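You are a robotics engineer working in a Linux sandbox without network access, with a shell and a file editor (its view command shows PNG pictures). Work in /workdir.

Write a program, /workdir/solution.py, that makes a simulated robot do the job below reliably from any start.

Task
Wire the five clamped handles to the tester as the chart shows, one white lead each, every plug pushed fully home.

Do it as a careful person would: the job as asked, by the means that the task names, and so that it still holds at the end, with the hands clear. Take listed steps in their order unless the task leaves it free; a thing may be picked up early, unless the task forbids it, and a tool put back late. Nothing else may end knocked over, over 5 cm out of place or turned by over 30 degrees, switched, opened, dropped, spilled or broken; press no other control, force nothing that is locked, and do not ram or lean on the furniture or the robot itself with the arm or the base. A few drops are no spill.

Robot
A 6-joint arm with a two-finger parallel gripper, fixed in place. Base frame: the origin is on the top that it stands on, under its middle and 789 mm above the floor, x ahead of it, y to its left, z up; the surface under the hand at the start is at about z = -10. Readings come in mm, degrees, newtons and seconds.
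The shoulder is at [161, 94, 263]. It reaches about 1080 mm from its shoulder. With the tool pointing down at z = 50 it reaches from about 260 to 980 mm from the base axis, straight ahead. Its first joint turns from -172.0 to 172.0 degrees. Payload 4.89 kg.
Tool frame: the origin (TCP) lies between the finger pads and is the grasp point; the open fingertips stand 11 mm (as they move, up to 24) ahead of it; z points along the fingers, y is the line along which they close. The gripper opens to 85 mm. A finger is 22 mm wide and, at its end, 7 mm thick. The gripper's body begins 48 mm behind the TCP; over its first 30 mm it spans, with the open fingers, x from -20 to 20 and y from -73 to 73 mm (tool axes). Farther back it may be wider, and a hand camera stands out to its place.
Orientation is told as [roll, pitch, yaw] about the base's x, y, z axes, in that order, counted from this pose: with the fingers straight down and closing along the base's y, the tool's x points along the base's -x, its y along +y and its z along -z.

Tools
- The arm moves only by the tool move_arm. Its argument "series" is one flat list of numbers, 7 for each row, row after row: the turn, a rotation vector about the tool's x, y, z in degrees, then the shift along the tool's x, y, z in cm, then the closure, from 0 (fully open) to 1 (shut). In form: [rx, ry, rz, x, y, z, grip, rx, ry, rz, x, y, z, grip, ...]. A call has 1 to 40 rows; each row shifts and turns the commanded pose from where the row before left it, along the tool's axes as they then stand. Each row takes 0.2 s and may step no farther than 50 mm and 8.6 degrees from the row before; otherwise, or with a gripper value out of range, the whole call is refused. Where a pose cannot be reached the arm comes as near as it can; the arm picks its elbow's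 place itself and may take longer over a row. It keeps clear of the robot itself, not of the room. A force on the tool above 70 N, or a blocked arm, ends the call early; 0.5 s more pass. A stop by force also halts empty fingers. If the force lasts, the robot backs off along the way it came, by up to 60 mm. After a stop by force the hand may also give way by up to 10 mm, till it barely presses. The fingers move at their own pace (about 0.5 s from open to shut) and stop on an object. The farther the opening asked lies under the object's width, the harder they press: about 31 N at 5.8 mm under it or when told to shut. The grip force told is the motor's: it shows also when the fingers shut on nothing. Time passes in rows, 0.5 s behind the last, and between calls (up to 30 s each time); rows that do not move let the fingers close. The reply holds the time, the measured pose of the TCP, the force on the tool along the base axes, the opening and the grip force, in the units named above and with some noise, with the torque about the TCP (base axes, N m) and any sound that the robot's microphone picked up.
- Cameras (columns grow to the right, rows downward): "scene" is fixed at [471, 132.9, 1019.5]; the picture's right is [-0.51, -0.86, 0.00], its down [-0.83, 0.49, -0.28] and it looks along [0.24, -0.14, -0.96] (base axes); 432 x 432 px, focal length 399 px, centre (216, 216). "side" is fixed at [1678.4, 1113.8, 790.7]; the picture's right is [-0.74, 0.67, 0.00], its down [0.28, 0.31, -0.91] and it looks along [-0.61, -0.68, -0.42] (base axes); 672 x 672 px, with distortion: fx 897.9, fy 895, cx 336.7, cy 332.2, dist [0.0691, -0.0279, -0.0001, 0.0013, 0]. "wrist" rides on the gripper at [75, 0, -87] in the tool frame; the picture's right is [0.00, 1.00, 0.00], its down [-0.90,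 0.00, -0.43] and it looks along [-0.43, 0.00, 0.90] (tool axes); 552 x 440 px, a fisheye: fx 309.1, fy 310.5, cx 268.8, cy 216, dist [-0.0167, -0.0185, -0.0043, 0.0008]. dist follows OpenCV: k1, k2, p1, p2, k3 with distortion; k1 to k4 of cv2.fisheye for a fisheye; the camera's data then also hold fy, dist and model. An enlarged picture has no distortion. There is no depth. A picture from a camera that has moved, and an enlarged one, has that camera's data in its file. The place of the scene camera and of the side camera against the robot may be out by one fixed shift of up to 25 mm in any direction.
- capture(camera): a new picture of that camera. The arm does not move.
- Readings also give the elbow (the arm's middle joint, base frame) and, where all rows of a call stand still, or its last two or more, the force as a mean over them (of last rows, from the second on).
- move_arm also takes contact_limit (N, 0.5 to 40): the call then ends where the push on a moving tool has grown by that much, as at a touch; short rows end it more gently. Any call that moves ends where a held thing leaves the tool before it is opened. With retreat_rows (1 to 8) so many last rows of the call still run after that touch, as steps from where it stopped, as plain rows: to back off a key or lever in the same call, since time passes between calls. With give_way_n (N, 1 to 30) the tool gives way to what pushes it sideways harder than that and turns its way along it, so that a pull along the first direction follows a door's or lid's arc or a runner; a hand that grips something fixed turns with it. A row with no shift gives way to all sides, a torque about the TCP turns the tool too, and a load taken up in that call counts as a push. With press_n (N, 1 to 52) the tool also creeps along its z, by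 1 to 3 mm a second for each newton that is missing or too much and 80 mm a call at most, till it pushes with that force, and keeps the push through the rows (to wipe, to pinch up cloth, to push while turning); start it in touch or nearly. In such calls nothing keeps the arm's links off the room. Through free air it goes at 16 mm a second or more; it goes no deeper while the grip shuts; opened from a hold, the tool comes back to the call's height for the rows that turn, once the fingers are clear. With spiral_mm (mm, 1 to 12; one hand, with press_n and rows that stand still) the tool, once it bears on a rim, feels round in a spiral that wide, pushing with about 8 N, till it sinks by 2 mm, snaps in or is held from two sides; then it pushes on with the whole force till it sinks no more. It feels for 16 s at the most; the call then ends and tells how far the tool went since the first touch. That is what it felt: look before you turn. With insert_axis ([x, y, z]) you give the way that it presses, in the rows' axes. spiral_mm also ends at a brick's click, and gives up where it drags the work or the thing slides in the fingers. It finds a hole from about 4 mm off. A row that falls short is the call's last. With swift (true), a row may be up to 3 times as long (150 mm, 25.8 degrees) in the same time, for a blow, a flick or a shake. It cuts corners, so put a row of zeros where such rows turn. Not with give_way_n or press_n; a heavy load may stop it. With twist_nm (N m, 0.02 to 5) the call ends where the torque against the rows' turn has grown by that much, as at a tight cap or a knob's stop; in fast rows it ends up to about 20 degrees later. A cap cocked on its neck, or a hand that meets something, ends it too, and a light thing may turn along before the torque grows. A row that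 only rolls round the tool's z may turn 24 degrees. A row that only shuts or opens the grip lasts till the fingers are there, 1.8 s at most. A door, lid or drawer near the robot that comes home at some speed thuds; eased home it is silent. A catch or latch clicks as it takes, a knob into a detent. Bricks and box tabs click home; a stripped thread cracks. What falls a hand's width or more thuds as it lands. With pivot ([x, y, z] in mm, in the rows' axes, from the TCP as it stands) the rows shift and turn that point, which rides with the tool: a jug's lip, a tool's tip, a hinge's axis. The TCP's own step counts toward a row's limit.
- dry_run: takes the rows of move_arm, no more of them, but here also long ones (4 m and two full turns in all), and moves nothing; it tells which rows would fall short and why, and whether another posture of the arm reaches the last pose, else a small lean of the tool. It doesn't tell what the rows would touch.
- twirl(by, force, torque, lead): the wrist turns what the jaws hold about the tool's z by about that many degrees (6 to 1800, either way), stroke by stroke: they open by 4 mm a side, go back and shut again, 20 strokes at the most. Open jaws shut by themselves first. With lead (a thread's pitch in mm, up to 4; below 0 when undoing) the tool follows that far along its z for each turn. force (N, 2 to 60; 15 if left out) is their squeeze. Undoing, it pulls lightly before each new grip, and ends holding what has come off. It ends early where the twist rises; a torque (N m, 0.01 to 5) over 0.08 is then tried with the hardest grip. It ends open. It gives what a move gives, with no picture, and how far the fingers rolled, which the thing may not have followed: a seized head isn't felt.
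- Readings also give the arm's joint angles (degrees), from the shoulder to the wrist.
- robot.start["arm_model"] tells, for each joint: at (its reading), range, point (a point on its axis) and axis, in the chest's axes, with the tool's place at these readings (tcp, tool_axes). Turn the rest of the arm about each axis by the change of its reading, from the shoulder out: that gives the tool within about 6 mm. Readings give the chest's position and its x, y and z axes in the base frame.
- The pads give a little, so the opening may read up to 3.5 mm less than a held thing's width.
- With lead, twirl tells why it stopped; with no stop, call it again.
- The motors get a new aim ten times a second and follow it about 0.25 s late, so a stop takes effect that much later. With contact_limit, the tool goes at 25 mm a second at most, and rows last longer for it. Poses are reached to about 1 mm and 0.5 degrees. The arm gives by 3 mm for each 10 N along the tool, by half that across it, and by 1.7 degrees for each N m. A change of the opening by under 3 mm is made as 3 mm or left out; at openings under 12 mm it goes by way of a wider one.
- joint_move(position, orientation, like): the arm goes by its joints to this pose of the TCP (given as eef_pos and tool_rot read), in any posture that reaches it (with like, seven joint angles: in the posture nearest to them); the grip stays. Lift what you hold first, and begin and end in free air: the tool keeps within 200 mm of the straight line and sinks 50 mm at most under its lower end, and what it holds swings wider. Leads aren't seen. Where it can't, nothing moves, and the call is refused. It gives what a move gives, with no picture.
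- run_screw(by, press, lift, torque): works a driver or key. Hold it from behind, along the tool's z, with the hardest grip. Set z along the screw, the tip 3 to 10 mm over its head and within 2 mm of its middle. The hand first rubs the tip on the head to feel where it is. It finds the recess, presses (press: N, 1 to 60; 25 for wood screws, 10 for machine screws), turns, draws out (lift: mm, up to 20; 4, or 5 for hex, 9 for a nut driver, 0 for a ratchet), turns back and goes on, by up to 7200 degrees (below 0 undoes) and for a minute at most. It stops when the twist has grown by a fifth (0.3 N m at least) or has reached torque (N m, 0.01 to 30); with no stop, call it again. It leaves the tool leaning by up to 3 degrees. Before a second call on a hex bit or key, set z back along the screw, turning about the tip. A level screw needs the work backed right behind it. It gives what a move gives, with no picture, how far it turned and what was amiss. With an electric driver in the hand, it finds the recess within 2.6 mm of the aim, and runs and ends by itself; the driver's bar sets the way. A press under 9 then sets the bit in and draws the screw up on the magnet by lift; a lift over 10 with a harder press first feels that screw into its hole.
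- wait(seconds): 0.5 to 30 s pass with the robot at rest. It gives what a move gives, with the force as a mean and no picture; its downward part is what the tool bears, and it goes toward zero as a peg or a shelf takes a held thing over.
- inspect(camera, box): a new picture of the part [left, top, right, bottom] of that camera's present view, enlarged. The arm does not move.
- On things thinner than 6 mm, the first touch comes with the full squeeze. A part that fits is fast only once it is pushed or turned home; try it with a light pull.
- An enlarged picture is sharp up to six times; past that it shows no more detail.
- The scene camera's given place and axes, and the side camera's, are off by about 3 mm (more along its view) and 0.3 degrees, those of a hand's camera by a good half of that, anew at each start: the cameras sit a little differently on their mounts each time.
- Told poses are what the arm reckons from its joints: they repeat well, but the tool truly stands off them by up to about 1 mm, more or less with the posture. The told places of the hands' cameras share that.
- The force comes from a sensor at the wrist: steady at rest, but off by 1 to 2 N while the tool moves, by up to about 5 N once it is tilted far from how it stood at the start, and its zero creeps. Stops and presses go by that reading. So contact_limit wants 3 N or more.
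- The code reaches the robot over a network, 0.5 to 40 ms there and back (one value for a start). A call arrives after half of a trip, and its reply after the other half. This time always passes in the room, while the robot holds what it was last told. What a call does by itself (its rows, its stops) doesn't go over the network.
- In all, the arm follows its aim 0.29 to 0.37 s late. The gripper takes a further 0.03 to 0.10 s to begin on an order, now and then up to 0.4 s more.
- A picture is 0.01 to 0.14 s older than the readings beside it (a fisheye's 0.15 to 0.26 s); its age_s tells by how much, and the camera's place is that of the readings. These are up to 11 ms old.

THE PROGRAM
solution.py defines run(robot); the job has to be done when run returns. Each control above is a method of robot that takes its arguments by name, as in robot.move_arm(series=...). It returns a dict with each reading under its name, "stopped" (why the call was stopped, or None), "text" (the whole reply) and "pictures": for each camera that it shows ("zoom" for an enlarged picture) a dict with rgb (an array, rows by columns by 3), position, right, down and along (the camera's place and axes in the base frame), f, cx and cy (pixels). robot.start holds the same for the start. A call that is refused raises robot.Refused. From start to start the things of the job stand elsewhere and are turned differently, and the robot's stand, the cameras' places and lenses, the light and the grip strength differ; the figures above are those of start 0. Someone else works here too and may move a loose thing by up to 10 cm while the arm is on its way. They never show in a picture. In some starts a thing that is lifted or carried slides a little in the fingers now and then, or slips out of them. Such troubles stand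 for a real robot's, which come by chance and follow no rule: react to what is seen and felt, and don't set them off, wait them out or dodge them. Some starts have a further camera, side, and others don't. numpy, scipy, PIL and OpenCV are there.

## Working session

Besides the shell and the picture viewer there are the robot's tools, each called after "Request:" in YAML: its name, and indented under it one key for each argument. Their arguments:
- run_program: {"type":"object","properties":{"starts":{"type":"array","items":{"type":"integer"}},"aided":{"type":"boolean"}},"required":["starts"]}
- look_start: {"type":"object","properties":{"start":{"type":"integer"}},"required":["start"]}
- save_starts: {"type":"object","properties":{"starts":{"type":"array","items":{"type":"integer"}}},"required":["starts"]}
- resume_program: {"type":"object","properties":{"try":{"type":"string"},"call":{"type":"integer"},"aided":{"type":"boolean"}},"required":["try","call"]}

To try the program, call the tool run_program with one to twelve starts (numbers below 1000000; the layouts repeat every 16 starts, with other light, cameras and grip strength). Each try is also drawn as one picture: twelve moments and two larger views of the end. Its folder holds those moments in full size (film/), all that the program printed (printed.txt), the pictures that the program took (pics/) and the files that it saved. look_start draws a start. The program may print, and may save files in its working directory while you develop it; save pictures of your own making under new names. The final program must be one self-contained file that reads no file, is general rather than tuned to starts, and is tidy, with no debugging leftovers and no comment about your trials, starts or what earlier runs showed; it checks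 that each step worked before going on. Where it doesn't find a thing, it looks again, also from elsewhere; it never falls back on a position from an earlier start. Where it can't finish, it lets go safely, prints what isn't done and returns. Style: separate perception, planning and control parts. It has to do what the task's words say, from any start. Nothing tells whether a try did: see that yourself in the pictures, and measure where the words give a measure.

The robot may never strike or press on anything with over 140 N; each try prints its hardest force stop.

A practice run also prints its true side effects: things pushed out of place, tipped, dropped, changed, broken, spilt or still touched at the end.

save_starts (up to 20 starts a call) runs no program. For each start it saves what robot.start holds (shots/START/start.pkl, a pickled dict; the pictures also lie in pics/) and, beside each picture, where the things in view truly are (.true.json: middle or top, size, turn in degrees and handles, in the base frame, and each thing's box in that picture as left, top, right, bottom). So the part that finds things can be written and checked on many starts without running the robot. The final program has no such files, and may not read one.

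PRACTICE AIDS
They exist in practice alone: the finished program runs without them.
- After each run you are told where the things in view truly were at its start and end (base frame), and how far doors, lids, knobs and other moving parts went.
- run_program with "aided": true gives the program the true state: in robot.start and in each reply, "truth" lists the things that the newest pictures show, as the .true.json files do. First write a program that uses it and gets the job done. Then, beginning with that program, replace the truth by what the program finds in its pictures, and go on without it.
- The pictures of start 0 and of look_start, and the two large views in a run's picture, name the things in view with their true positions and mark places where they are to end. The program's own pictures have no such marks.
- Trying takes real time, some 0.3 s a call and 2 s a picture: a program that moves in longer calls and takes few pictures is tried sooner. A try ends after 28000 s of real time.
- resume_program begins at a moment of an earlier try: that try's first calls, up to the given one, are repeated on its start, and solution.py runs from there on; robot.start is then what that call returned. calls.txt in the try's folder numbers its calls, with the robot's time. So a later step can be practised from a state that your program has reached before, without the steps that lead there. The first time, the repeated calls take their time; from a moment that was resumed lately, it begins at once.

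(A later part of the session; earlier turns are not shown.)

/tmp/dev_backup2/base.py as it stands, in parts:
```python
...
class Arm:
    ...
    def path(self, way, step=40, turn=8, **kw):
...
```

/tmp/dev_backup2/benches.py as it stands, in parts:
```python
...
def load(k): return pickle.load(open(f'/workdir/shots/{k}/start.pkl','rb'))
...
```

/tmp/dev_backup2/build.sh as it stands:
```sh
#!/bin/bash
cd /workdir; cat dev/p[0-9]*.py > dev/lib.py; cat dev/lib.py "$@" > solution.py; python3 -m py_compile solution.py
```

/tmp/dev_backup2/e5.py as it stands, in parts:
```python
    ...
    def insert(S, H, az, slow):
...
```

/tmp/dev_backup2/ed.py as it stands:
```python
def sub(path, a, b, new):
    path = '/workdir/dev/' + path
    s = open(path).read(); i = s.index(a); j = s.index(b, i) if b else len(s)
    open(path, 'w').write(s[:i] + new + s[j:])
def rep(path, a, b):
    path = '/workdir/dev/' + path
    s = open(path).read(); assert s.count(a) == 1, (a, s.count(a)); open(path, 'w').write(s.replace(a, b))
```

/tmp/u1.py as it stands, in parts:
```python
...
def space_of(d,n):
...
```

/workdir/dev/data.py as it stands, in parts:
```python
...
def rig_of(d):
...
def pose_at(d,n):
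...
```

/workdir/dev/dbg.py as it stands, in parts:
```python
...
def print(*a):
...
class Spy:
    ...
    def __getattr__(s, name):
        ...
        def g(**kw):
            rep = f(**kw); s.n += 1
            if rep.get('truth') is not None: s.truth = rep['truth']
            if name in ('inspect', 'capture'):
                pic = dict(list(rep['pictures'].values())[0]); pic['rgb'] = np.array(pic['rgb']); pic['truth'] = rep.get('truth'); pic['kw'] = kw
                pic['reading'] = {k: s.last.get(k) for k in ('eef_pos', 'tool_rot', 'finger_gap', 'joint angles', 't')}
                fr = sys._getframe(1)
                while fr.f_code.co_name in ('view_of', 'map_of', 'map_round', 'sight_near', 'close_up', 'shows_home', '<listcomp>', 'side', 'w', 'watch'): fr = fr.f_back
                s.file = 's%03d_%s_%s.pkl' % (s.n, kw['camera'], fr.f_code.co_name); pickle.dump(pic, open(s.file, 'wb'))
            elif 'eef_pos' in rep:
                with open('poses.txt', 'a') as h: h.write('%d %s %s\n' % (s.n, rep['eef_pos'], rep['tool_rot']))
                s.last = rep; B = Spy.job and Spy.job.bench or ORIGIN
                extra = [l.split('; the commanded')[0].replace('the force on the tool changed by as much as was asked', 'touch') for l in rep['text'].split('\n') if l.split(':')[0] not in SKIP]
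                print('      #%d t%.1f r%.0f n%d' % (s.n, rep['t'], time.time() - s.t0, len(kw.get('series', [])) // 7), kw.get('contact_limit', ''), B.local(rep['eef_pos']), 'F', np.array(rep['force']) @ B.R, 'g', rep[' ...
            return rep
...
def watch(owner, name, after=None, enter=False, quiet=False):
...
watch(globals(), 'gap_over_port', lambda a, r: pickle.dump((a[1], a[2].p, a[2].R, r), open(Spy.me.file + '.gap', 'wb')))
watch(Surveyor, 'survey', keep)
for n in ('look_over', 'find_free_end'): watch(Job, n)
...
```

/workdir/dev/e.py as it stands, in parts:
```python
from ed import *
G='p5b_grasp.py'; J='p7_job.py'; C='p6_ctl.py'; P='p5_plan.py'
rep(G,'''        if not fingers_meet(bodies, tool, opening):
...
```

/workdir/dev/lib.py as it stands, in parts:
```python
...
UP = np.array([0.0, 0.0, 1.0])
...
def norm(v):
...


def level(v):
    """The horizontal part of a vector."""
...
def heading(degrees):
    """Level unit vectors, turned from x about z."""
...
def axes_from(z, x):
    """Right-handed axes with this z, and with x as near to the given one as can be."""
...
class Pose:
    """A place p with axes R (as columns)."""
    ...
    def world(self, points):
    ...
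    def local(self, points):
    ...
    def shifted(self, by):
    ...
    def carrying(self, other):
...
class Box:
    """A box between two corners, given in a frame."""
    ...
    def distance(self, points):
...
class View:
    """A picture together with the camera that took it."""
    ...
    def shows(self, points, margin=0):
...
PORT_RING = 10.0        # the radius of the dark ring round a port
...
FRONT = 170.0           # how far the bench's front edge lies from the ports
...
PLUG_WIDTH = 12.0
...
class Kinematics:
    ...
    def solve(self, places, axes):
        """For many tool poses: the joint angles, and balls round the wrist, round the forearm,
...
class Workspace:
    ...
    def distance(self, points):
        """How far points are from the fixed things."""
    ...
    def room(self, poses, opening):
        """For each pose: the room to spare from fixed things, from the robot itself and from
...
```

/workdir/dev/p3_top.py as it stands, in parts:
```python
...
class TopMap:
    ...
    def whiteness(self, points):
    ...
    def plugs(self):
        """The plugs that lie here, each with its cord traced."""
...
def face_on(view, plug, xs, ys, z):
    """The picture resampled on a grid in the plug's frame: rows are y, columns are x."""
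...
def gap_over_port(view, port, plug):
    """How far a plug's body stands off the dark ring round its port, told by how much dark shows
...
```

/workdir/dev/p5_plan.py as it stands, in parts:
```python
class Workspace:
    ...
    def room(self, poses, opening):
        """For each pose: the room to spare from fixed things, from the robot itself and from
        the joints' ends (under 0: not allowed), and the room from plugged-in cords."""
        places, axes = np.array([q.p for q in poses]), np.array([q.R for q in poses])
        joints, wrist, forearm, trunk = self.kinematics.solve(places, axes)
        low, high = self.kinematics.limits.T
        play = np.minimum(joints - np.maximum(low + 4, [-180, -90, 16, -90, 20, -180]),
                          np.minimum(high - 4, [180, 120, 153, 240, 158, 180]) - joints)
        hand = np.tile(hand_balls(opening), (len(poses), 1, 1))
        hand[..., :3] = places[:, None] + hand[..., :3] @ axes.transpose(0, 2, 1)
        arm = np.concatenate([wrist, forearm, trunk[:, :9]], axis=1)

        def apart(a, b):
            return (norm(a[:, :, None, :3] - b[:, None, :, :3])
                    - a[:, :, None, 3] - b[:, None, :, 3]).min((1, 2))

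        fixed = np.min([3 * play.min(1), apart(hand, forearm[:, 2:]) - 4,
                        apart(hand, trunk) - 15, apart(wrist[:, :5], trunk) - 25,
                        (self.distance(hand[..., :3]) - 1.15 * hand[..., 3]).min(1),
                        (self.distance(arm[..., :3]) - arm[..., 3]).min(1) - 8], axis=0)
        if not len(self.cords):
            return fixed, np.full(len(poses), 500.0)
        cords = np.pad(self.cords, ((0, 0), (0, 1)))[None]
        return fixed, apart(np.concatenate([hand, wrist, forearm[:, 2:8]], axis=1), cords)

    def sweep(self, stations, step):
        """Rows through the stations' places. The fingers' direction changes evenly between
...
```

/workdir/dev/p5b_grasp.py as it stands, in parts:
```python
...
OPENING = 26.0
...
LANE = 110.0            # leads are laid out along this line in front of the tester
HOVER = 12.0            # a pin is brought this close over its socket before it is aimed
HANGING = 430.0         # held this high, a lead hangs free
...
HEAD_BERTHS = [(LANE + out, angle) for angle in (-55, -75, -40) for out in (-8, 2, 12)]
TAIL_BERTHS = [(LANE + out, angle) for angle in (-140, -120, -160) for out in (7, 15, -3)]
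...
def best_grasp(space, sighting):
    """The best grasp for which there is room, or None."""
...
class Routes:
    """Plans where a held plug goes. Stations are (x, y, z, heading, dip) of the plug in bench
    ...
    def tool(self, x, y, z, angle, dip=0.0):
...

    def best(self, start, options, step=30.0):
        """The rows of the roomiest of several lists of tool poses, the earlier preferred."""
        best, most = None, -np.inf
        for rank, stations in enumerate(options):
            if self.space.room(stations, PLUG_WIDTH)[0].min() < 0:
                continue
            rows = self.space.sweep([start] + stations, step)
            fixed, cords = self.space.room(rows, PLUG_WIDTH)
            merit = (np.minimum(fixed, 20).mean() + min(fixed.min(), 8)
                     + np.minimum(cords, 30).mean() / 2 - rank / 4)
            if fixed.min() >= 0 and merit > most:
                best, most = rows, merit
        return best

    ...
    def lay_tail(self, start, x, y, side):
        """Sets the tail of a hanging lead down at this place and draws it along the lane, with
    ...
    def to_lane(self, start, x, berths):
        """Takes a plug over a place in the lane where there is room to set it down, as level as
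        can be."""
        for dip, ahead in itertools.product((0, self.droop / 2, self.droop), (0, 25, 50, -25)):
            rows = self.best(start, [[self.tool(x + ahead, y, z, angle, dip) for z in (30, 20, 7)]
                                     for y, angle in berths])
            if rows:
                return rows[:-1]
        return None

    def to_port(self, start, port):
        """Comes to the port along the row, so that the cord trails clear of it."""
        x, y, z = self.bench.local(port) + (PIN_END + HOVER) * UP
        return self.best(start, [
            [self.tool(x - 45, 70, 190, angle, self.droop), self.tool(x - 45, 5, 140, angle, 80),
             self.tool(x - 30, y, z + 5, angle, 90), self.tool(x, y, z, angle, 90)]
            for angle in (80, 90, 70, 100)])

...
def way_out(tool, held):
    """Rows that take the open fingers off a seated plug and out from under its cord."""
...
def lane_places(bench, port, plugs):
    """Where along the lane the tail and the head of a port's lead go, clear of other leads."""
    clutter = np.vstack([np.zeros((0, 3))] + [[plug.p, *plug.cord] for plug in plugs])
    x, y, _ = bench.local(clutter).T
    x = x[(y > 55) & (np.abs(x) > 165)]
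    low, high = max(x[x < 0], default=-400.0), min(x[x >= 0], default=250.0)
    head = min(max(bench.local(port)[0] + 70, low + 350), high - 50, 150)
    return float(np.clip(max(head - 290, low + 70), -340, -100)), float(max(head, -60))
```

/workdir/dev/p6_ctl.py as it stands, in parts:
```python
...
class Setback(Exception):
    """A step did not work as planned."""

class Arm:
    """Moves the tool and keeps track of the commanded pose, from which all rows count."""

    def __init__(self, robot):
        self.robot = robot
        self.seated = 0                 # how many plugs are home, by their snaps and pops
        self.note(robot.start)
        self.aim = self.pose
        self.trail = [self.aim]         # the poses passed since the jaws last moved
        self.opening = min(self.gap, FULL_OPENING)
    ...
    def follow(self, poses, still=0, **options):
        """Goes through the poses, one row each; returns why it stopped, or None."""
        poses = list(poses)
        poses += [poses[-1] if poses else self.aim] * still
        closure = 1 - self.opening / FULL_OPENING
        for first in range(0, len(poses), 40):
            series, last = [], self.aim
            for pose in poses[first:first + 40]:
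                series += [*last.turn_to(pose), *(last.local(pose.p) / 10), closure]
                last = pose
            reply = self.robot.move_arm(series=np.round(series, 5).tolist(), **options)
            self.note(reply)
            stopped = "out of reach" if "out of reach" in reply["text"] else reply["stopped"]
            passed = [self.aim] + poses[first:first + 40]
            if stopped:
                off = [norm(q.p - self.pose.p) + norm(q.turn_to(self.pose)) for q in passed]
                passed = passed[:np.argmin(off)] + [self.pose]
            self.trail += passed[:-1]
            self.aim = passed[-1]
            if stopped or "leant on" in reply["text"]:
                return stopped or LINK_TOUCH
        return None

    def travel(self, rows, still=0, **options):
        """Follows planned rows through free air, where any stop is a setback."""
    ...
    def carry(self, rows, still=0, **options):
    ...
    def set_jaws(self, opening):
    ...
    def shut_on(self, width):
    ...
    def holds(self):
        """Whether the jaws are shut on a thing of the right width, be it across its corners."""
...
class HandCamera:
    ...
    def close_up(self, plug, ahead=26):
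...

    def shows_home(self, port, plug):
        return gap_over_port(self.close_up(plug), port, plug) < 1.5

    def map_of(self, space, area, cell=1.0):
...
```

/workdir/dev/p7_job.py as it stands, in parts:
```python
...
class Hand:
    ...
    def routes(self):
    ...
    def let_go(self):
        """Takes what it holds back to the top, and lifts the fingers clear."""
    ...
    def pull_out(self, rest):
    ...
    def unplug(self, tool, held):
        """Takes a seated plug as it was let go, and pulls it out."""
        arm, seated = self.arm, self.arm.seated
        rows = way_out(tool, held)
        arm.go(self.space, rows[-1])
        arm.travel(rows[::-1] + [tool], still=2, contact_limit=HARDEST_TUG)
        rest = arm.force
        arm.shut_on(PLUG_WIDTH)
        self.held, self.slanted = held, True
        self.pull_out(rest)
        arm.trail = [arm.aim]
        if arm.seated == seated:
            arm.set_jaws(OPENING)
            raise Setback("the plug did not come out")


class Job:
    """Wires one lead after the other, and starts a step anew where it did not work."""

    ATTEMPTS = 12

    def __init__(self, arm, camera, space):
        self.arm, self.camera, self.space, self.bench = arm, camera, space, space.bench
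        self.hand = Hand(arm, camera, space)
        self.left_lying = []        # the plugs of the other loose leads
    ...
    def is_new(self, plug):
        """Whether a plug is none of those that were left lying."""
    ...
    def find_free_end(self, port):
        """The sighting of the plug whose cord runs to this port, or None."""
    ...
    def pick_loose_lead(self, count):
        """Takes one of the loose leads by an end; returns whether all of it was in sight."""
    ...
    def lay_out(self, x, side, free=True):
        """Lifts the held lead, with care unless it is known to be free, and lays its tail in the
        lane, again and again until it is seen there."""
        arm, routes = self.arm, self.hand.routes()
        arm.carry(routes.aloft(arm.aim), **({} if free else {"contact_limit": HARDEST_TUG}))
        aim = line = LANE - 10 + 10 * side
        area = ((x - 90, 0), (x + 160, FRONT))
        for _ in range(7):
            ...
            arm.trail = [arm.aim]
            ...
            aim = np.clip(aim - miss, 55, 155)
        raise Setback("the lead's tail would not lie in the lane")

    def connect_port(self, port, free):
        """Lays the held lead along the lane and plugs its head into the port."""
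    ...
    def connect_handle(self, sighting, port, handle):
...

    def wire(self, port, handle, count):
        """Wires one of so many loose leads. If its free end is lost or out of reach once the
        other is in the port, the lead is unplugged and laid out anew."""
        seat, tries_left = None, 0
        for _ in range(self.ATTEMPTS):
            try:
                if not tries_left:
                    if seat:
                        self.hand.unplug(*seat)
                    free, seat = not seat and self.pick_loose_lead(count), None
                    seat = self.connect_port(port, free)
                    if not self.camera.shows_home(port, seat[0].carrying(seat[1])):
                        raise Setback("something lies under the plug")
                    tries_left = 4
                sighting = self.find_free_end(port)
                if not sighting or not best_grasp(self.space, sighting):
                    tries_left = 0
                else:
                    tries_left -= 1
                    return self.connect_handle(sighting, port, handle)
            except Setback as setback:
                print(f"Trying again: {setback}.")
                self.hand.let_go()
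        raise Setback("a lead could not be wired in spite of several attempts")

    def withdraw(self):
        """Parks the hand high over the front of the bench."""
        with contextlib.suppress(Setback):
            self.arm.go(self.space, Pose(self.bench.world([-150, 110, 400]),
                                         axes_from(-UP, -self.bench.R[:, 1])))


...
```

```bash
cd /workdir && cat > /tmp/f5.py <<'E'
import sys,re; sys.path.insert(0,'/tmp')
from u1 import *
R={'put_down':[], 'close_on':[]}
for d in sorted(glob.glob('/workdir/runs/02[37]_*')+glob.glob('/workdir/runs/031_*')):
    k=0; Ws=[space_of(d,n)[1] for n in range(6)]; B=Ws[0].bench
    for l in open(d+'/log.txt'):
        if l.startswith('Port'): k+=1
        m=re.search(r'<(put_down|close_on) @(\d+)',l)
        if m and k:
            t=pose_at(d,int(m[2])-(2 if m[1]=='put_down' else 0)); f,c=Ws[k].room([t],12)
            fe=Ws[k].kinematics.solve(t.p[None],t.R[None])[2][0,:,:3]
            stub=min(Box(b.frame,(-2,-2,0),(2,2,60)).distance(fe).min() for b in Ws[k].plugs)-57
            R[m[1]].append((round(c[0]),round(f[0]),round(stub),d[-11:],int(m[2]),B.local(t.p)[:2],t.R[:,2]@B.R*100))
for k,v in R.items():
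    v.sort(key=lambda r:r[2]); print(k,len(v),np.percentile([r[0] for r in v],[5,10,25,50,75]),np.percentile([r[2] for r in v],[5,10,25,50,75]))
    for r in v[:10]: print('  ',*r)
E
python3 /tmp/f5.py
```

```text
Traceback (most recent call last):
  File "/tmp/f5.py", line 10, in <module>
    t=pose_at(d,int(m[2])-(2 if m[1]=='put_down' else 0)); f,c=Ws[k].room([t],12)
  File "/workdir/dev/data.py", line 35, in pose_at
    for l in open(d+'/poses.txt'):
             ~~~~^^^^^^^^^^^^^^^^
FileNotFoundError: [Errno 2] No such file or directory: '/workdir/runs/023_start40/poses.txt'
```

```bash
cd /workdir && sed -i "s#glob.glob('/workdir/runs/02\[37\]_\*')#glob.glob('/workdir/runs/027_*')#" /tmp/f5.py && python3 /tmp/f5.py
```

```text
Traceback (most recent call last):
  File "/tmp/f5.py", line 10, in <module>
    t=pose_at(d,int(m[2])-(2 if m[1]=='put_down' else 0)); f,c=Ws[k].room([t],12)
  File "/workdir/dev/data.py", line 35, in pose_at
    for l in open(d+'/poses.txt'):
             ~~~~^^^^^^^^^^^^^^^^
FileNotFoundError: [Errno 2] No such file or directory: '/workdir/runs/027_start48/poses.txt'
```

```bash
cd /workdir && sed -i "s#glob.glob('/workdir/runs/027_\*')+##" /tmp/f5.py && python3 /tmp/f5.py
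```

```text
put_down 35 [  1.   7.  13.  29. 143.] [  8.  12.  24.  56. 161.]
   -1 9 0 031_start57 352 [ 12. 119.] [-16.  21. -96.]
   14 11 7 031_start51 450 [-42. 116.] [-38.  32. -87.]
   21 14 9 031_start60 97 [132. 107.] [ -6.  24. -97.]
   -4 14 10 031_start58 111 [153. 118.] [-15.  22. -96.]
   2 15 14 031_start50 116 [135. 118.] [-22.  18. -96.]
   12 11 20 031_start60 484 [-48. 118.] [-16.  23. -96.]
   17 13 21 031_start56 571 [-47. 117.] [-17.  24. -95.]
   19 15 22 031_start55 316 [ 11. 111.] [  -4.    6. -100.]
   7 5 23 031_start51 348 [ 23. 111.] [-38.  32. -87.]
   11 17 24 031_start56 483 [ 15. 118.] [-25.  21. -94.]
close_on 107 [ 21.  28.  44.  90. 135.] [ 27.  48.  74. 133. 174.]
   16 10 4 031_start55 212 [184.  73.] [-44.  36. -82.]
   27 13 10 031_start58 376 [286.  58.] [ -2.  65. -76.]
   24 10 11 031_start60 320 [231.  63.] [-11.  70. -71.]
   19 8 18 031_start57 258 [203.  82.] [-23.  66. -71.]
   29 12 20 031_start50 347 [297.  -9.] [  5.  28. -96.]
   -19 13 26 031_start50 431 [335.  13.] [ 28. -42. -86.]
   4 11 30 031_start51 440 [358.  35.] [ 38. -45. -81.]
   32 9 31 031_start50 509 [-272.  118.] [-64.  30. -71.]
   25 9 33 031_start50 279 [62. 98.] [ 29.  -4. -96.]
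   8 13 37 031_start55 306 [317. 108.] [ 11.  -6. -99.]
```

```bash
cd /workdir/dev && cat > e_tmp.py <<'E'
from ed import *
rep('p5_plan.py','forearm[:, 2:8]], axis=1), cords)','forearm[:, :8]], axis=1), cords)')
rep('p5b_grasp.py','''    def best(self, start, options, step=30.0):
''','''    def best(self, start, options, cord_room=-np.inf):
''')
rep('p5b_grasp.py','''            if self.space.room(stations, PLUG_WIDTH)[0].min() < 0:
                continue
            rows = self.space.sweep([start] + stations, step)
''','''            fixed, cords = self.space.room(stations, PLUG_WIDTH)
            if fixed.min() < 0 or cords.min() < cord_room:
                continue
            rows = self.space.sweep([start] + stations, 30.0)
''')
rep('p5b_grasp.py','''        """Takes a plug over a place in the lane where there is room to set it down, as level as
        can be."""
        for dip, ahead in itertools.product((0, self.droop / 2, self.droop), (0, 25, 50, -25)):
            rows = self.best(start, [[self.tool(x + ahead, y, z, angle, dip) for z in (30, 20, 7)]
                                     for y, angle in berths])
''','''        """Takes a plug over a place in the lane where there is room to set it down, as clear of
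        the wired cords and as level as can be."""
        for cord_room, dip, ahead in itertools.product(
                (8, 0, -np.inf), (0, self.droop / 2, self.droop), (0, 25, 50, -25)):
            rows = self.best(start, [[self.tool(x + ahead, y, z, angle, dip) for z in (30, 20, 7)]
                                     for y, angle in berths], cord_room)
''')
E
python3 e_tmp.py && cd .. && dev/build.sh dev/dbg.py && cat > /tmp/f6.py <<'E'
import sys,re; sys.path.insert(0,'/tmp')
from u1 import *
for d in sorted(glob.glob('/workdir/runs/031_*')):
    k=0; Ws=[space_of(d,n)[1] for n in range(6)]; B=Ws[0].bench; held=None; head=True
    for l in open(d+'/log.txt'):
        if l.startswith('Port'): k+=1
        if '>connect_port' in l: head=True
        if '>connect_handle' in l: head=False
        m=re.search(r'<close_on .* Pose\(\[(.*)\] ([\d.]+)\)',l)
        if m:
            a=np.radians(float(m[2])); p=np.array(m[1].split(),float); 
            helds=[Pose(p,axes_from([s*np.cos(a),0,-np.sin(a)],[s*np.sin(a),0,np.cos(a)])) for s in (1,-1)]
        m=re.search(r'(<put_down|SETBACK put_down) @(\d+)',l)
        if m and k:
            t=pose_at(d,int(m[2])-2); f,c=Ws[k].room([t],12)
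            if c[0]>14: continue
            want=B.R@heading(-55 if head else -140)
            held=max(helds,key=lambda h:t.carrying(h).R[:,0]@want); R=Routes(Ws[k],held); q=B.local(t.carrying(held).p)
            t0=time.time(); rows=R.to_lane(t.shifted(120*UP),q[0],HEAD_BERTHS if head else TAIL_BERTHS)
            e=rows[-1].shifted(-13*UP); n=e.carrying(held)
            print(d[-2:],m[2],q,t.R[:,2]@B.R*100,f,c,'->',B.local(n.p),n.R[:,0]@B.R*100,e.R[:,2]@B.R*100,*Ws[k].room([e],12),'%.1fs'%(time.time()-t0))
E
python3 /tmp/f6.py
```

```text
50 116 [130. 122.   6.] [-22.  18. -96.] [15.] [-7.] -> [180. 112.   7.] [ 77. -64.  -0.] [-22.  19. -96.] [16.] [9.] 0.0s
50 261 [ 70. 121.   7.] [-38.  31. -87.] [1.] [-15.] -> [120. 122.   7.] [ 50. -71.  49.] [   0.   -0. -100.] [20.] [12.] 0.1s
50 440 [-50. 121.   7.] [-39.  33. -86.] [3.] [-8.] -> [-75. 122.   7.] [ 25. -93.  26.] [ -7.  25. -97.] [7.] [15.] 0.1s
51 348 [ 10. 122.   7.] [-38.  32. -87.] [5.] [-5.] -> [ 10. 122.   7.] [ 55. -79.  26.] [-15.  21. -97.] [16.] [18.] 0.1s
51 450 [-49. 123.  10.] [-38.  32. -87.] [11.] [4.] -> [-49. 122.   7.] [ 55. -79.  26.] [-15.  21. -97.] [19.] [15.] 0.1s
56 244 [ 70. 112.   8.] [-24.  20. -95.] [14.] [3.] -> [ 95. 122.   7.] [ 77. -64.   0.] [-24.  20. -95.] [13.] [13.] 0.0s
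56 483 [ 10. 122.   9.] [-25.  21. -94.] [17.] [9.] -> [-15. 122.   7.] [ 77. -64.  -0.] [-25.  21. -94.] [15.] [17.] 0.1s
56 571 [-51. 122.  10.] [-17.  24. -95.] [13.] [11.] -> [-51. 122.   7.] [ 77. -64.   0.] [-22.  19. -96.] [19.] [10.] 0.0s
57 147 [131. 122.   7.] [  -1.    1. -100.] [13.] [9.] -> [131. 122.   7.] [ 57. -82.  -0.] [  -0.    1. -100.] [13.] [10.] 0.0s
57 352 [  9. 122.   7.] [-16.  21. -96.] [9.] [-8.] -> [-16. 122.   7.] [ 57. -82.  -0.] [-15.  21. -97.] [10.] [9.] 0.1s
57 456 [-50. 121.   8.] [-39.  32. -86.] [5.] [-7.] -> [-75. 122.   7.] [ 25. -93.  26.] [ -7.  25. -97.] [9.] [13.] 0.1s
58 111 [150. 122.   8.] [-15.  22. -96.] [14.] [-10.] -> [200. 122.   7.] [ 77. -64.  -0.] [-21.  17. -96.] [14.] [16.] 0.0s
59 221 [ 69. 112.  10.] [-23.  19. -95.] [14.] [2.] -> [ 94. 122.   7.] [ 77. -64.   0.] [-23.  19. -96.] [12.] [13.] 0.0s
60 97 [131. 111.   7.] [ -6.  24. -97.] [14.] [9.] -> [131. 122.   7.] [ 26. -97.  -0.] [ -7.  25. -97.] [14.] [11.] 0.0s
60 484 [-50. 122.   7.] [-16.  23. -96.] [11.] [7.] -> [-50. 122.   7.] [ 26. -97.  -0.] [ -7.  27. -96.] [5.] [15.] 0.0s
```

```bash
cd /workdir/dev && cat > e_tmp.py <<'E'
from ed import *
sub('p5b_grasp.py','        for cord_room, dip, ahead in itertools.product(','    def to_port','''        for cord_room, shifts in ((3, (0, 25, -25)), (-np.inf, (0, 25, 50, -25))):
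            for dip, ahead in itertools.product((0, self.droop / 2, self.droop), shifts):
                options = [[self.tool(x + ahead, y, z, angle, dip) for z in (30, 20, 7)]
                           for y, angle in berths]
                rows = self.best(start, options, cord_room)
                if rows:
                    return rows[:-1]
        return None

''')
# ring check
open('p3_top.py','a').write('''
def ring_width(view, port):
    """How wide the dark ring round a plugged port shows. A cord that lies against the plug's foot
    hides a part of it, or widens it with its shadow."""
    upright, cell = Pose(port, axes_from(level(view.pose.p - port), -UP)), 0.1
    image = face_on(view, upright, np.arange(-8, 9, cell), np.arange(-15, 15, cell), 0.0).mean(-1)
    darkest, usual = np.percentile(image[60:-60, 50:130], [2, 75])
    patches = ndimage.label(image < min(0.6 * darkest + 0.4 * usual, 0.7 * usual))[0]
    ring = patches == 1 + np.bincount(patches[60:-60, 60:110].ravel(), minlength=2)[1:].argmax()
    return cell * np.sum(ring.sum(1) * cell > 0.3)

''')
rep('p6_ctl.py','''    def shows_home(self, port, plug):
        return gap_over_port(self.close_up(plug), port, plug) < 1.5
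''','''    def judge_seat(self, port, plug):
        """Whether a plug sits right down on its port, and whether its cord lies clear of it."""
        view = self.close_up(plug)
        return gap_over_port(view, port, plug) < 1.5, abs(ring_width(view, port) / 2 - PORT_RING) < 1
''')
rep('p6_ctl.py','''class Arm:
''','''class Snag(Setback):
    """A carried lead held back."""


class Arm:
''')
rep('p6_ctl.py','''        if stopped:
            raise Setback(f"the arm was stopped: {stopped}")
''','''        if stopped:
            raise (Snag if "contact_limit" in options else Setback)(f"the arm stopped: {stopped}")
''')
rep('p7_job.py','''        """Takes a seated plug as it was let go, and pulls it out."""
        arm, seated = self.arm, self.arm.seated
        rows = way_out(tool, held)
''','''        """Takes a seated plug as it was let go and pulls it out; returns whether it was there."""
        arm, rows = self.arm, way_out(tool, held)
''')
sub('p7_job.py','''        rest = arm.force
        arm.shut_on(PLUG_WIDTH)
''','class Job:','''        rest = arm.force
        arm.set_jaws(0)
        if arm.gap < PLUG_WIDTH / 2:
            arm.set_jaws(OPENING)
            arm.travel(rows)
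            return False
        self.held, self.slanted, arm.width = held, True, PLUG_WIDTH
        self.pull_out(rest)
        arm.trail = [arm.aim]
        if not arm.holds():
            arm.set_jaws(OPENING)
            raise Setback("the plug did not come out")
        return True


''')
sub('p7_job.py','''        aim = line = LANE - 10 + 10 * side
''','''        raise Setback("the lead's tail would not''','''        aim = goal = np.array([x, LANE - 10 + 10 * side])
        for attempt in range(7):
            arm.carry(routes.lay_tail(arm.aim, *aim, side), still=3)
            arm.trail = [arm.aim]
            top = self.camera.map_of(self.space, ((x - 90, 0), (x + 160, FRONT)))
            tails = [plug.p for plug in top.plugs() if self.is_new(plug)]
            if tails:
                self.tail = min(tails, key=lambda tail: norm(self.bench.local(tail)[:2] - aim))
                short, miss = self.bench.local(self.tail)[:2] - goal
                if -30 < miss < 40 and (short < 40 or side < 0 or attempt > 2):
                    return
            else:
                brink = self.bench.world(np.linspace((x - 80, 158, 6), (x + 150, 158, 6), 200))
                short, miss = 0, 30 if top.whiteness(brink).max() > 0.7 else -20
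            aim = np.clip(aim - (short / 2, miss), (max(x - 45, LANE_END), 55), (x, 155))
''')
rep('p5b_grasp.py','''HOVER = 12.0 ''','''LANE_END = -345.0       # and no nearer to the robot than this
HOVER = 12.0 ''')
rep('p5b_grasp.py','low + 70), -340, -100)','low + 70), LANE_END, -100)')
sub('p7_job.py','''    def wire(self''','''    def withdraw''','''    def wire(self, port, handle, count):
        """Wires one of so many loose leads. Once an end is in the port, it is unplugged and laid
        out anew if it sits badly, if its cord is caught, or if the free end cannot be had."""
        seat, tries_left = None, 0
        for attempt in range(self.ATTEMPTS):
            try:
                if not tries_left:
                    free = False
                    if not (seat and self.hand.unplug(*seat)):
                        seat = None
                        free = self.pick_loose_lead(count)
                    seat = None
                    seat = self.connect_port(port, free)
                    home, clear = self.camera.judge_seat(port, seat[0].carrying(seat[1]))
                    if not home or (not clear and attempt < self.ATTEMPTS / 2):
                        raise Setback("the cord lies under the plug")
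                    tries_left = 4
                sighting = self.find_free_end(port)
                if not sighting or not best_grasp(self.space, sighting):
                    tries_left = 0
                else:
                    tries_left -= 1
                    return self.connect_handle(sighting, port, handle)
            except Setback as setback:
                print(f"Trying again: {setback}.")
                self.hand.let_go()
                if isinstance(setback, Snag):
                    tries_left = 0
        raise Setback("a lead could not be wired in spite of several attempts")

''')
rep('dbg.py',"'close_up', 'shows_home'","'close_up', 'judge_seat'")
rep('dbg.py',"watch(Surveyor","watch(globals(), 'ring_width')\nwatch(Surveyor")
E
python3 e_tmp.py && cd .. && dev/build.sh dev/dbg.py && grep -n "PORT_RING =" dev/p*.py && tail -22 dev/p3_top.py | head -12; sed -n '/def lay_out/,/def connect_port/p' dev/p7_job.py; grep -h "<lay_out" runs/031*/log.txt runs/027*/log.txt | grep "side 1" | sed 's/.*x\(-[0-9]*\) side 1 tail \[ *\([-0-9.]*\) .*/\1 \2/' | awk '{printf "%d ", $2-$1}'
```

```text
dev/p2_rig.py:4:PORT_RING = 10.0        # the radius of the dark ring round a port
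    cell, ys = 0.1, np.arange(-4, 4.1, 0.5)
    image = face_on(view, upright, np.arange(-8, 9, cell), ys, 4.0).mean(-1)
    darkest, usual = np.percentile(image, [1, 50])
    dark = ndimage.binary_closing(image < min(0.65 * darkest + 0.35 * usual, 0.7 * usual),
                                  np.ones((1, 7)))
    depth, _, distance = upright.local(view.pose.p)
    widths = np.array([cell * np.sum(ndimage.label(row)[0] == 1) for row in dark])
    gaps = widths + (np.sqrt(PORT_RING ** 2 - ys ** 2) - 4.4) * depth / distance
    return max(float(np.percentile(gaps, 75)), 0.0)



    def lay_out(self, x, side, free=True):
        """Lifts the held lead, with care unless it is known to be free, and lays its tail in the
        lane, again and again until it is seen there."""
        arm, routes = self.arm, self.hand.routes()
        arm.carry(routes.aloft(arm.aim), **({} if free else {"contact_limit": HARDEST_TUG}))
        aim = goal = np.array([x, LANE - 10 + 10 * side])
        for attempt in range(7):
            arm.carry(routes.lay_tail(arm.aim, *aim, side), still=3)
            arm.trail = [arm.aim]
            top = self.camera.map_of(self.space, ((x - 90, 0), (x + 160, FRONT)))
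            tails = [plug.p for plug in top.plugs() if self.is_new(plug)]
            if tails:
                self.tail = min(tails, key=lambda tail: norm(self.bench.local(tail)[:2] - aim))
                short, miss = self.bench.local(self.tail)[:2] - goal
                if -30 < miss < 40 and (short < 40 or side < 0 or attempt > 2):
                    return
            else:
                brink = self.bench.world(np.linspace((x - 80, 158, 6), (x + 150, 158, 6), 200))
                short, miss = 0, 30 if top.whiteness(brink).max() > 0.7 else -20
            aim = np.clip(aim - (short / 2, miss), (max(x - 45, LANE_END), 55), (x, 155))
        raise Setback("the lead's tail would not lie in the lane")

    def connect_port(self, port, free):
20 79 67 34 -1 33 54 22 102 -1 -3 -43 64 106 100 46 -21 14 -26 70 2 -11 -14 -33 41 90 -21 70 45 -19 -1 -21 30 -34 53 -32 -36 -30 54 12 147 -19 -50 21 14 55 -8 0 -9 34 -14 -37 -16 -45 25 84 46 85 59 -6 32 62 57 66 0 -15 43 74 -52 12 12 50 63 -39 -9 -17 -30 12 -18 -8 -22 60 90 -19 
```

```bash
cd /workdir/dev && cat > e_tmp.py <<'E'
from ed import *
sub('p7_job.py','''                    free = False
''','''                    seat = self.connect_port''','''                    in_hand, seat = seat and self.hand.unplug(*seat), None
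                    free = not in_hand and self.pick_loose_lead(count)
''')
rep('p7_job.py','short < 40','short < 50')
rep('p7_job.py','''        lane, again and again until it is seen there."""''','''        lane, again and again until it is seen there. A tail that falls short leaves slack, which
        tends to get under the plug."""''')
rep('p6_ctl.py','abs(ring_width(view, port) / 2 - PORT_RING) < 1','17 < ring_width(view, port) < 21')
rep('p3_top.py','''0.0)



def ring_width''','''0.0)


def ring_width''')
E
python3 e_tmp.py && cd .. && dev/build.sh dev/dbg.py && cat > /tmp/g3.py <<'E'
import sys; sys.path.insert(0,'/tmp')
from u1 import *
o=[]
for f in sorted(glob.glob('/workdir/runs/*/*.gap')):
    d=os.path.dirname(f); B,ports,handles,c=rig_of(d); port,p,Rr,g=pickle.load(open(f,'rb'))
    o.append(round(ring_width(View(pickle.load(open(f[:-4],'rb')),c),port),1))
print(sorted(map(float,o)))
E
python3 /tmp/g3.py; tail -c 200 dev/p3_top.py | cat -A | tail -4
```

```text
[9.7, 11.2, 11.6, 13.0, 15.8, 18.4, 18.4, 18.5, 18.5, 18.5, 18.5, 18.5, 18.5, 18.6, 18.6, 18.6, 18.6, 18.6, 18.6, 18.6, 18.6, 18.6, 18.7, 18.7, 18.7, 18.7, 18.7, 18.7, 18.7, 18.7, 18.7, 18.7, 18.7, 18.8, 18.8, 18.8, 18.8, 18.8, 18.8, 18.8, 18.8, 18.8, 18.8, 18.8, 18.9, 18.9, 18.9, 18.9, 18.9, 18.9, 18.9, 18.9, 18.9, 18.9, 18.9, 18.9, 18.9, 18.9, 19.0, 19.0, 19.0, 19.0, 19.0, 19.0, 19.0, 19.1, 19.1, 19.1, 19.1, 19.1, 19.1, 19.1, 19.1, 19.1, 19.2, 19.2, 19.2, 19.3, 19.3, 19.3, 21.0, 23.7, 24.5]
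 min(0.6 * darkest + 0.4 * usual, 0.7 * usual))[0]$
    ring = patches == 1 + np.bincount(patches[60:-60, 60:110].ravel(), minlength=2)[1:].argmax()$
    return cell * np.sum(ring.sum(1) * cell > 0.3)$
$
```

```bash
cd /workdir/dev && cat > e_tmp.py <<'E'
from ed import *
rep('p3_top.py','return cell * np.sum(ring.sum(1) * cell > 0.3)','return cell * len(np.trim_zeros(ring.sum(1) * cell > 0.3))')
E
python3 e_tmp.py && cd .. && dev/build.sh dev/dbg.py && python3 /tmp/g3.py | tr -d ' ' | sed 's/\(18\.[5-9],\|19\.[0-2],\)//g'
```

```text
[9.7,11.2,11.6,13.0,15.8,18.4,18.4,19.3,19.3,19.3,23.5,24.3,24.5]
```

Request:
run_program:
  starts: [55,57,60,56,61,62,63,66]
  aided: true

```text
start 55: the program ran to its end; ended at 826 s after 406 calls; force stops 0; side effects: none; picture: runs/032_start55/film.png
truly, at the start (base frame, mm): white lead middle [1059.0, -10.0, -6.0]; white plug middle [1061.0, 90.0, -3.0], turned -151.0 degrees; white plug middle [1042.0, 81.0, -4.0], turned -164.0 degrees; white lead middle [970.0, 78.0, -7.0]; white plug middle [1031.0, 176.0, -4.0], turned 169.0 degrees; white plug middle [981.0, 178.0, -4.0], turned 156.0 degrees; white lead middle [941.0, 104.0, -4.0]; white plug middle [888.0, 200.0, -4.0], turned -127.0 degrees; white plug middle [835.0, 147.0, -4.0], turned -127.0 degrees; white lead middle [373.0, -9.0, -7.0]; white plug middle [450.0, 68.0, -4.0], turned 145.0 degrees; white plug middle [417.0, 90.0, -4.0], turned 145.0 degrees; white lead middle [443.0, 89.0, -1.0]; white plug middle [401.0, 191.0, -4.0], turned 162.0 degrees; white plug middle [382.0, 139.0, -4.0], turned -108.0 degrees
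truly, at the end (base frame, mm): white lead middle [588.0, 9.0, 178.0]; white plug middle [670.0, -43.0, 183.0], turned 2.0 degrees; white plug middle [546.0, 54.0, 52.0], turned 173.0 degrees; white lead middle [533.0, 13.0, 132.0]; white plug middle [550.0, -48.0, 183.0], turned 22.0 degrees; white plug middle [606.0, 56.0, 52.0], turned 173.0 degrees; white lead middle [714.0, 25.0, 158.0]; white plug middle [790.0, -39.0, 183.0], turned -178.0 degrees; white plug middle [666.0, 58.0, 52.0], turned 172.0 degrees; white lead middle [723.0, 28.0, 155.0]; white plug middle [730.0, -41.0, 183.0], turned 93.0 degrees; white plug middle [786.0, 63.0, 52.0], turned 172.0 degrees; white lead middle [636.0, 17.0, 129.0]; white plug middle [726.0, 61.0, 52.0], turned 81.0 degrees; white plug middle [610.0, -45.0, 183.0], turned -177.0 degrees

start 57: the program ran to its end; ended at 880 s after 455 calls; force stops 1, the hardest at 70 N; side effects: none; picture: runs/032_start57/film.png
truly, at the start (base frame, mm): white lead middle [1039.0, 53.0, -2.0]; white plug middle [1063.0, 166.0, 2.0], turned 167.0 degrees; white plug middle [1006.0, 151.0, 2.0], turned -168.0 degrees; white lead middle [940.0, 6.0, -2.0]; white plug middle [991.0, 101.0, 2.0], turned 162.0 degrees; white plug middle [953.0, 113.0, 2.0], turned 162.0 degrees; white lead middle [924.0, 79.0, -1.0]; white plug middle [904.0, 185.0, 2.0], turned -159.0 degrees; white plug middle [867.0, 171.0, 2.0], turned -159.0 degrees; white lead middle [458.0, -23.0, -1.0]; white plug middle [462.0, 70.0, 2.0], turned -155.0 degrees; white plug middle [437.0, 90.0, 2.0], turned 178.0 degrees; white lead middle [419.0, 31.0, -2.0]; white plug middle [391.0, 135.0, 2.0], turned -154.0 degrees;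 white plug middle [355.0, 118.0, 2.0], turned -154.0 degrees
truly, at the end (base frame, mm): white lead middle [584.0, 12.0, 173.0]; white plug middle [676.0, -35.0, 189.0], turned -84.0 degrees; white plug middle [553.0, 63.0, 58.0], turned 172.0 degrees; white lead middle [535.0, 22.0, 145.0]; white plug middle [555.0, -38.0, 189.0], turned 23.0 degrees; white plug middle [613.0, 65.0, 58.0], turned 172.0 degrees; white lead middle [696.0, 24.0, 189.0]; white plug middle [795.0, -32.0, 189.0], turned 2.0 degrees; white plug middle [673.0, 66.0, 58.0], turned 172.0 degrees; white lead middle [659.0, 10.0, 146.0]; white plug middle [615.0, -37.0, 189.0], turned -88.0 degrees; white plug middle [733.0, 68.0, 58.0], turned -98.0 degrees; white lead middle [718.0, 21.0, 134.0]; white plug middle [736.0, -34.0, 189.0], turned 6.0 degrees; white plug middle [793.0, 70.0, 58.0], turned 172.0 degrees

start 60: the program ran to its end; ended at 920 s after 455 calls; force stops 0; side effects: none; picture: runs/032_start60/film.png
truly, at the start (base frame, mm): white lead middle [657.0, -728.0, -5.0]; white plug middle [696.0, -618.0, -3.0], turned 140.0 degrees; white plug middle [699.0, -667.0, -2.0], turned 116.0 degrees; white lead middle [705.0, -670.0, -7.0]; white plug middle [804.0, -624.0, -3.0], turned 128.0 degrees; white plug middle [779.0, -592.0, -3.0], turned 128.0 degrees; white lead middle [622.0, -661.0, -4.0]; white plug middle [677.0, -564.0, -3.0], turned 147.0 degrees; white plug middle [724.0, -697.0, 0.0], turned 53.0 degrees; white lead middle [327.0, -337.0, -6.0]; white plug middle [455.0, -310.0, -3.0], turned 87.0 degrees; white plug middle [346.0, -241.0, -3.0], turned 149.0 degrees; white lead middle [107.0, -346.0, -7.0]; white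 plug middle [200.0, -302.0, -3.0], turned 116.0 degrees; white plug middle [152.0, -237.0, -3.0], turned 143.0 degrees; finished handle number eleven power button middle [-95.0, -365.0, 28.0], slid to -0.0 (shut 0.0, open 1.0)
truly, at the end (base frame, mm): white lead middle [377.0, -440.0, 162.0]; white plug middle [387.0, -542.0, 184.0], turned 138.0 degrees; white plug middle [367.0, -386.0, 53.0], turned 127.0 degrees; white lead middle [340.0, -427.0, 122.0]; white plug middle [298.0, -460.0, 184.0], turned 157.0 degrees; white plug middle [411.0, -426.0, 53.0], turned 127.0 degrees; white lead middle [439.0, -552.0, 160.0]; white plug middle [455.0, -467.0, 53.0], turned 127.0 degrees; white plug middle [475.0, -623.0, 184.0], turned 138.0 degrees; white lead middle [467.0, -559.0, 136.0]; white plug middle [544.0, -548.0, 53.0], turned 127.0 degrees; white plug middle [431.0, -582.0, 184.0], turned 100.0 degrees; white lead middle [415.0, -477.0, 131.0]; white plug middle [500.0, -508.0, 53.0], turned 127.0 degrees; white plug middle [342.0, -501.0, 184.0], turned 137.0 degrees
truly, parts that move: finished handle number eleven power button slides from 0 (shut) to 1 (open) mm: -0 at the start, -0 to -0 on the way, -0 at the end; finished handle number eleven plus button slides from 0 (shut) to 1 (open) mm: -0 at the start, -0 to -0 on the way, -0 at the end; finished handle number eleven minus button slides from 0 (shut) to 1 (open) mm: -0 at the start, -0 to -0 on the way, -0 at the end

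start 56: the program ran to its end; ended at 977 s after 481 calls; force stops 0; side effects: none; picture: runs/032_start56/film.png
truly, at the start (base frame, mm): white lead middle [660.0, -800.0, -5.0]; white plug middle [755.0, -749.0, -2.0], turned 129.0 degrees; white plug middle [730.0, -718.0, -2.0], turned 129.0 degrees; white lead middle [562.0, -809.0, -5.0]; white plug middle [657.0, -715.0, -2.0], turned 122.0 degrees; white plug middle [599.0, -778.0, -2.0], turned 131.0 degrees; white lead middle [527.0, -681.0, -5.0]; white plug middle [606.0, -590.0, -2.0], turned 122.0 degrees; white plug middle [581.0, -658.0, -2.0], turned -175.0 degrees; white lead middle [253.0, -375.0, -6.0]; white plug middle [355.0, -302.0, -2.0], turned 145.0 degrees; white plug middle [295.0, -296.0, -2.0], turned 135.0 degrees; white lead middle [156.0, -231.0, -5.0]; white plug middle [274.0, -240.0, -2.0], turned 114.0 degrees; white plug middle [225.0, -142.0, -2.0], turned 86.0 degrees
truly, at the end (base frame, mm): white lead middle [326.0, -484.0, 161.0]; white plug middle [327.0, -585.0, 185.0], turned 133.0 degrees; white plug middle [326.0, -428.0, 54.0], turned 121.0 degrees; white lead middle [285.0, -458.0, 131.0]; white plug middle [365.0, -473.0, 54.0], turned 121.0 degrees; white plug middle [249.0, -493.0, 185.0], turned 151.0 degrees; white lead middle [377.0, -608.0, 145.0]; white plug middle [404.0, -519.0, 54.0], turned -148.0 degrees; white plug middle [405.0, -677.0, 185.0], turned 131.0 degrees; white lead middle [362.0, -524.0, 126.0]; white plug middle [288.0, -540.0, 185.0], turned -49.0 degrees; white plug middle [443.0, -565.0, 54.0], turned 121.0 degrees; white lead middle [414.0, -616.0, 121.0]; white plug middle [366.0, -631.0,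 185.0], turned 41.0 degrees; white plug middle [482.0, -611.0, 54.0], turned 122.0 degrees

start 61: the program ran to its end; ended at 955 s after 440 calls; force stops 0; side effects: none; picture: runs/032_start61/film.png
truly, at the start (base frame, mm): white lead middle [1039.0, -186.0, -2.0]; white plug middle [1057.0, -62.0, 0.0], turned 171.0 degrees; white plug middle [1026.0, -106.0, 1.0], turned -172.0 degrees; white lead middle [986.0, -190.0, -1.0]; white plug middle [1003.0, -78.0, 1.0], turned 179.0 degrees; white plug middle [911.0, -107.0, 0.0], turned -135.0 degrees; white lead middle [869.0, -124.0, -3.0]; white plug middle [867.0, -10.0, 0.0], turned -180.0 degrees; white plug middle [820.0, -37.0, 0.0], turned -145.0 degrees; white lead middle [463.0, -98.0, 5.0]; white plug middle [518.0, 18.0, 0.0], turned -168.0 degrees; white plug middle [451.0, -34.0, 0.0], turned 144.0 degrees; white lead middle [402.0, -111.0, -3.0]; white plug middle [395.0, 6.0, 0.0], turned -177.0 degrees; white plug middle [358.0, -25.0, 0.0], turned -149.0 degrees
truly, at the end (base frame, mm): white lead middle [621.0, -159.0, 132.0]; white plug middle [530.0, -108.0, 56.0], turned -16.0 degrees; white plug middle [637.0, -225.0, 187.0], turned -7.0 degrees; white lead middle [549.0, -197.0, 123.0]; white plug middle [589.0, -115.0, 56.0], turned -107.0 degrees; white plug middle [518.0, -209.0, 187.0], turned 3.0 degrees; white lead middle [740.0, -179.0, 137.0]; white plug middle [756.0, -237.0, 187.0], turned 173.0 degrees; white plug middle [649.0, -123.0, 56.0], turned 163.0 degrees; white lead middle [754.0, -187.0, 157.0]; white plug middle [768.0, -137.0, 56.0], turned 163.0 degrees; white plug middle [697.0, -231.0, 187.0], turned -7.0 degrees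; white lead middle [621.0, -156.0, 125.0]; white plug middle [578.0, -216.0, 187.0], turned -6.0 degrees; white plug middle [709.0, -130.0, 56.0], turned 163.0 degrees
truly, parts that move: finished handle number eleven power button slides from 0 (shut) to 1 (open) mm: -0 at the start, -0 to -0 on the way, -0 at the end

start 62: the program ran to its end; ended at 931 s after 456 calls; force stops 0; side effects: none; picture: runs/032_start62/film.png
truly, at the start (base frame, mm): white lead middle [663.0, -787.0, -3.0]; white plug middle [746.0, -720.0, 0.0], turned 131.0 degrees; white plug middle [724.0, -700.0, 0.0], turned 145.0 degrees; white lead middle [530.0, -760.0, -3.0]; white plug middle [655.0, -727.0, 0.0], turned 92.0 degrees; white plug middle [591.0, -718.0, 0.0], turned 108.0 degrees; white lead middle [574.0, -609.0, -3.0]; white plug middle [674.0, -552.0, 0.0], turned 142.0 degrees; white plug middle [581.0, -488.0, 0.0], turned 168.0 degrees; white lead middle [228.0, -356.0, -4.0]; white plug middle [284.0, -312.0, 0.0], turned 161.0 degrees; white plug middle [275.0, -246.0, 0.0], turned -177.0 degrees; white lead middle [162.0, -179.0, -3.0]; white plug middle [246.0, -243.0, 0.0], turned 60.0 degrees; white plug middle [279.0, -166.0, 0.0], turned 93.0 degrees
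truly, at the end (base frame, mm): white lead middle [304.0, -448.0, 184.0]; white plug middle [338.0, -556.0, 187.0], turned -47.0 degrees; white plug middle [331.0, -399.0, 56.0], turned 123.0 degrees; white lead middle [305.0, -426.0, 130.0]; white plug middle [257.0, -468.0, 187.0], turned 153.0 degrees; white plug middle [371.0, -443.0, 56.0], turned 123.0 degrees; white lead middle [430.0, -572.0, 128.0]; white plug middle [379.0, -600.0, 187.0], turned 132.0 degrees; white plug middle [494.0, -575.0, 56.0], turned 123.0 degrees; white lead middle [432.0, -524.0, 170.0]; white plug middle [419.0, -644.0, 187.0], turned -48.0 degrees; white plug middle [412.0, -487.0, 56.0], turned 123.0 degrees; white lead middle [361.0, -487.0, 133.0]; white plug middle [297.0, -512.0, 187.0], turned -47.0 degrees; white plug middle [453.0, -531.0, 56.0], turned 123.0 degrees
truly, parts that move: finished handle number eleven minus button slides from 0 (shut) to 1 (open) mm: -0 at the start, -0 to -0 on the way, -0 at the end

start 63: the program ran to its end; ended at 735 s after 380 calls; force stops 0; side effects: none; picture: runs/032_start63/film.png
truly, at the start (base frame, mm): white lead middle [991.0, -220.0, 1.0]; white plug middle [996.0, -103.0, 3.0], turned -160.0 degrees; white plug middle [976.0, -139.0, 4.0], turned 170.0 degrees; white lead middle [940.0, -142.0, 2.0]; white plug middle [978.0, -42.0, 3.0], turned 168.0 degrees; white plug middle [939.0, -34.0, 3.0], turned 169.0 degrees; white lead middle [873.0, -125.0, 0.0]; white plug middle [866.0, 2.0, 3.0], turned -145.0 degrees; white plug middle [809.0, -61.0, 3.0], turned -173.0 degrees; white lead middle [411.0, -83.0, 1.0]; white plug middle [458.0, 17.0, 3.0], turned 165.0 degrees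; white plug middle [421.0, 22.0, 3.0], turned 165.0 degrees; white lead middle [347.0, -107.0, 0.0]; white plug middle [350.0, -3.0, 3.0], turned -171.0 degrees; white plug middle [309.0, -2.0, 3.0], turned -169.0 degrees; finished handle number eleven minus button middle [149.0, -402.0, 27.0], slid to -0.0 (shut 0.0, open 1.0)
truly, at the end (base frame, mm): white lead middle [575.0, -133.0, 160.0]; white plug middle [626.0, -227.0, 190.0], turned -97.0 degrees; white plug middle [519.0, -112.0, 59.0], turned 164.0 degrees; white lead middle [495.0, -144.0, 152.0]; white plug middle [507.0, -213.0, 190.0], turned 14.0 degrees; white plug middle [578.0, -119.0, 59.0], turned 163.0 degrees; white lead middle [620.0, -185.0, 126.0]; white plug middle [566.0, -220.0, 190.0], turned 173.0 degrees; white plug middle [698.0, -134.0, 59.0], turned 163.0 degrees; white lead middle [670.0, -164.0, 164.0]; white plug middle [745.0, -241.0, 190.0], turned -59.0 degrees; white plug middle [638.0, -127.0, 59.0], turned 72.0 degrees; white lead middle [692.0, -192.0, 138.0]; white plug middle [757.0, -141.0, 59.0], turned 163.0 degrees; white plug middle [686.0, -235.0, 190.0], turned 174.0 degrees
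truly, parts that move: finished handle number eleven minus button slides from 0 (shut) to 1 (open) mm: -0 at the start, -0 to -0 on the way, -0 at the end; finished handle number eleven power button slides from 0 (shut) to 1 (open) mm: -0 at the start, -0 to -0 on the way, -0 at the end; finished handle number eleven mode button slides from 0 (shut) to 1 (open) mm: -0 at the start, -0 to -0 on the way, -0 at the end; finished handle number eleven plus button slides from 0 (shut) to 1 (open) mm: -0 at the start, -0 to -0 on the way, -0 at the end

start 66: the program ran to its end; ended at 1106 s after 549 calls; force stops 0; side effects: none; picture: runs/032_start66/film.png
truly, at the start (base frame, mm): white lead middle [1008.0, -96.0, 3.0]; white plug middle [1018.0, -8.0, 6.0], turned -151.0 degrees; white plug middle [1040.0, 10.0, 3.0], turned 157.0 degrees; white lead middle [979.0, -71.0, -1.0]; white plug middle [969.0, 56.0, 3.0], turned 161.0 degrees; white plug middle [980.0, -15.0, 3.0], turned 138.0 degrees; white lead middle [890.0, -40.0, 0.0]; white plug middle [892.0, 71.0, 3.0], turned -179.0 degrees; white plug middle [859.0, 44.0, 3.0], turned 146.0 degrees; white lead middle [440.0, -66.0, 16.0]; white plug middle [487.0, 19.0, 3.0], turned -174.0 degrees; white plug middle [366.0, -16.0, 3.0], turned -153.0 degrees; white lead middle [411.0, 47.0, -1.0]; white plug middle [406.0, 139.0, 3.0], turned -160.0 degrees; white plug middle [347.0, 152.0, 3.0], turned -142.0 degrees; finished handle number eleven minus button middle [205.0, -305.0, 28.0], slid to -0.0 (shut 0.0, open 1.0)
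truly, at the end (base frame, mm): white lead middle [1008.0, -96.0, 3.0]; white plug middle [1018.0, -8.0, 6.0], turned -151.0 degrees; white plug middle [1040.0, 10.0, 3.0], turned 157.0 degrees; white lead middle [979.0, -71.0, -1.0]; white plug middle [969.0, 56.0, 3.0], turned 161.0 degrees; white plug middle [980.0, -15.0, 3.0], turned 138.0 degrees; white lead middle [890.0, -40.0, 0.0]; white plug middle [892.0, 71.0, 3.0], turned -179.0 degrees; white plug middle [859.0, 44.0, 3.0], turned 146.0 degrees; white lead middle [680.0, 93.0, 9.0]; white plug middle [578.0, 94.0, 3.0], turned -61.0 degrees; white plug middle [699.0, 99.0, 8.0], turned 77.0 degrees; white lead middle [744.0, -50.0, 126.0]; white plug middle [794.0, -4.0, 58.0], turned -13.0 degrees; white plug middle [728.0, -102.0, 190.0], turned -3.0 degrees
truly, parts that move: finished handle number eleven minus button slides from 0 (shut) to 1 (open) mm: -0 at the start, -0 to -0 on the way, -0 at the end; finished handle number eleven power button slides from 0 (shut) to 1 (open) mm: -0 at the start, -0 to -0 on the way, -0 at the end
Not done: ports [2, 3, 4, 5] are not wired, because a lead could not be wired in spite of several attempts.
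```

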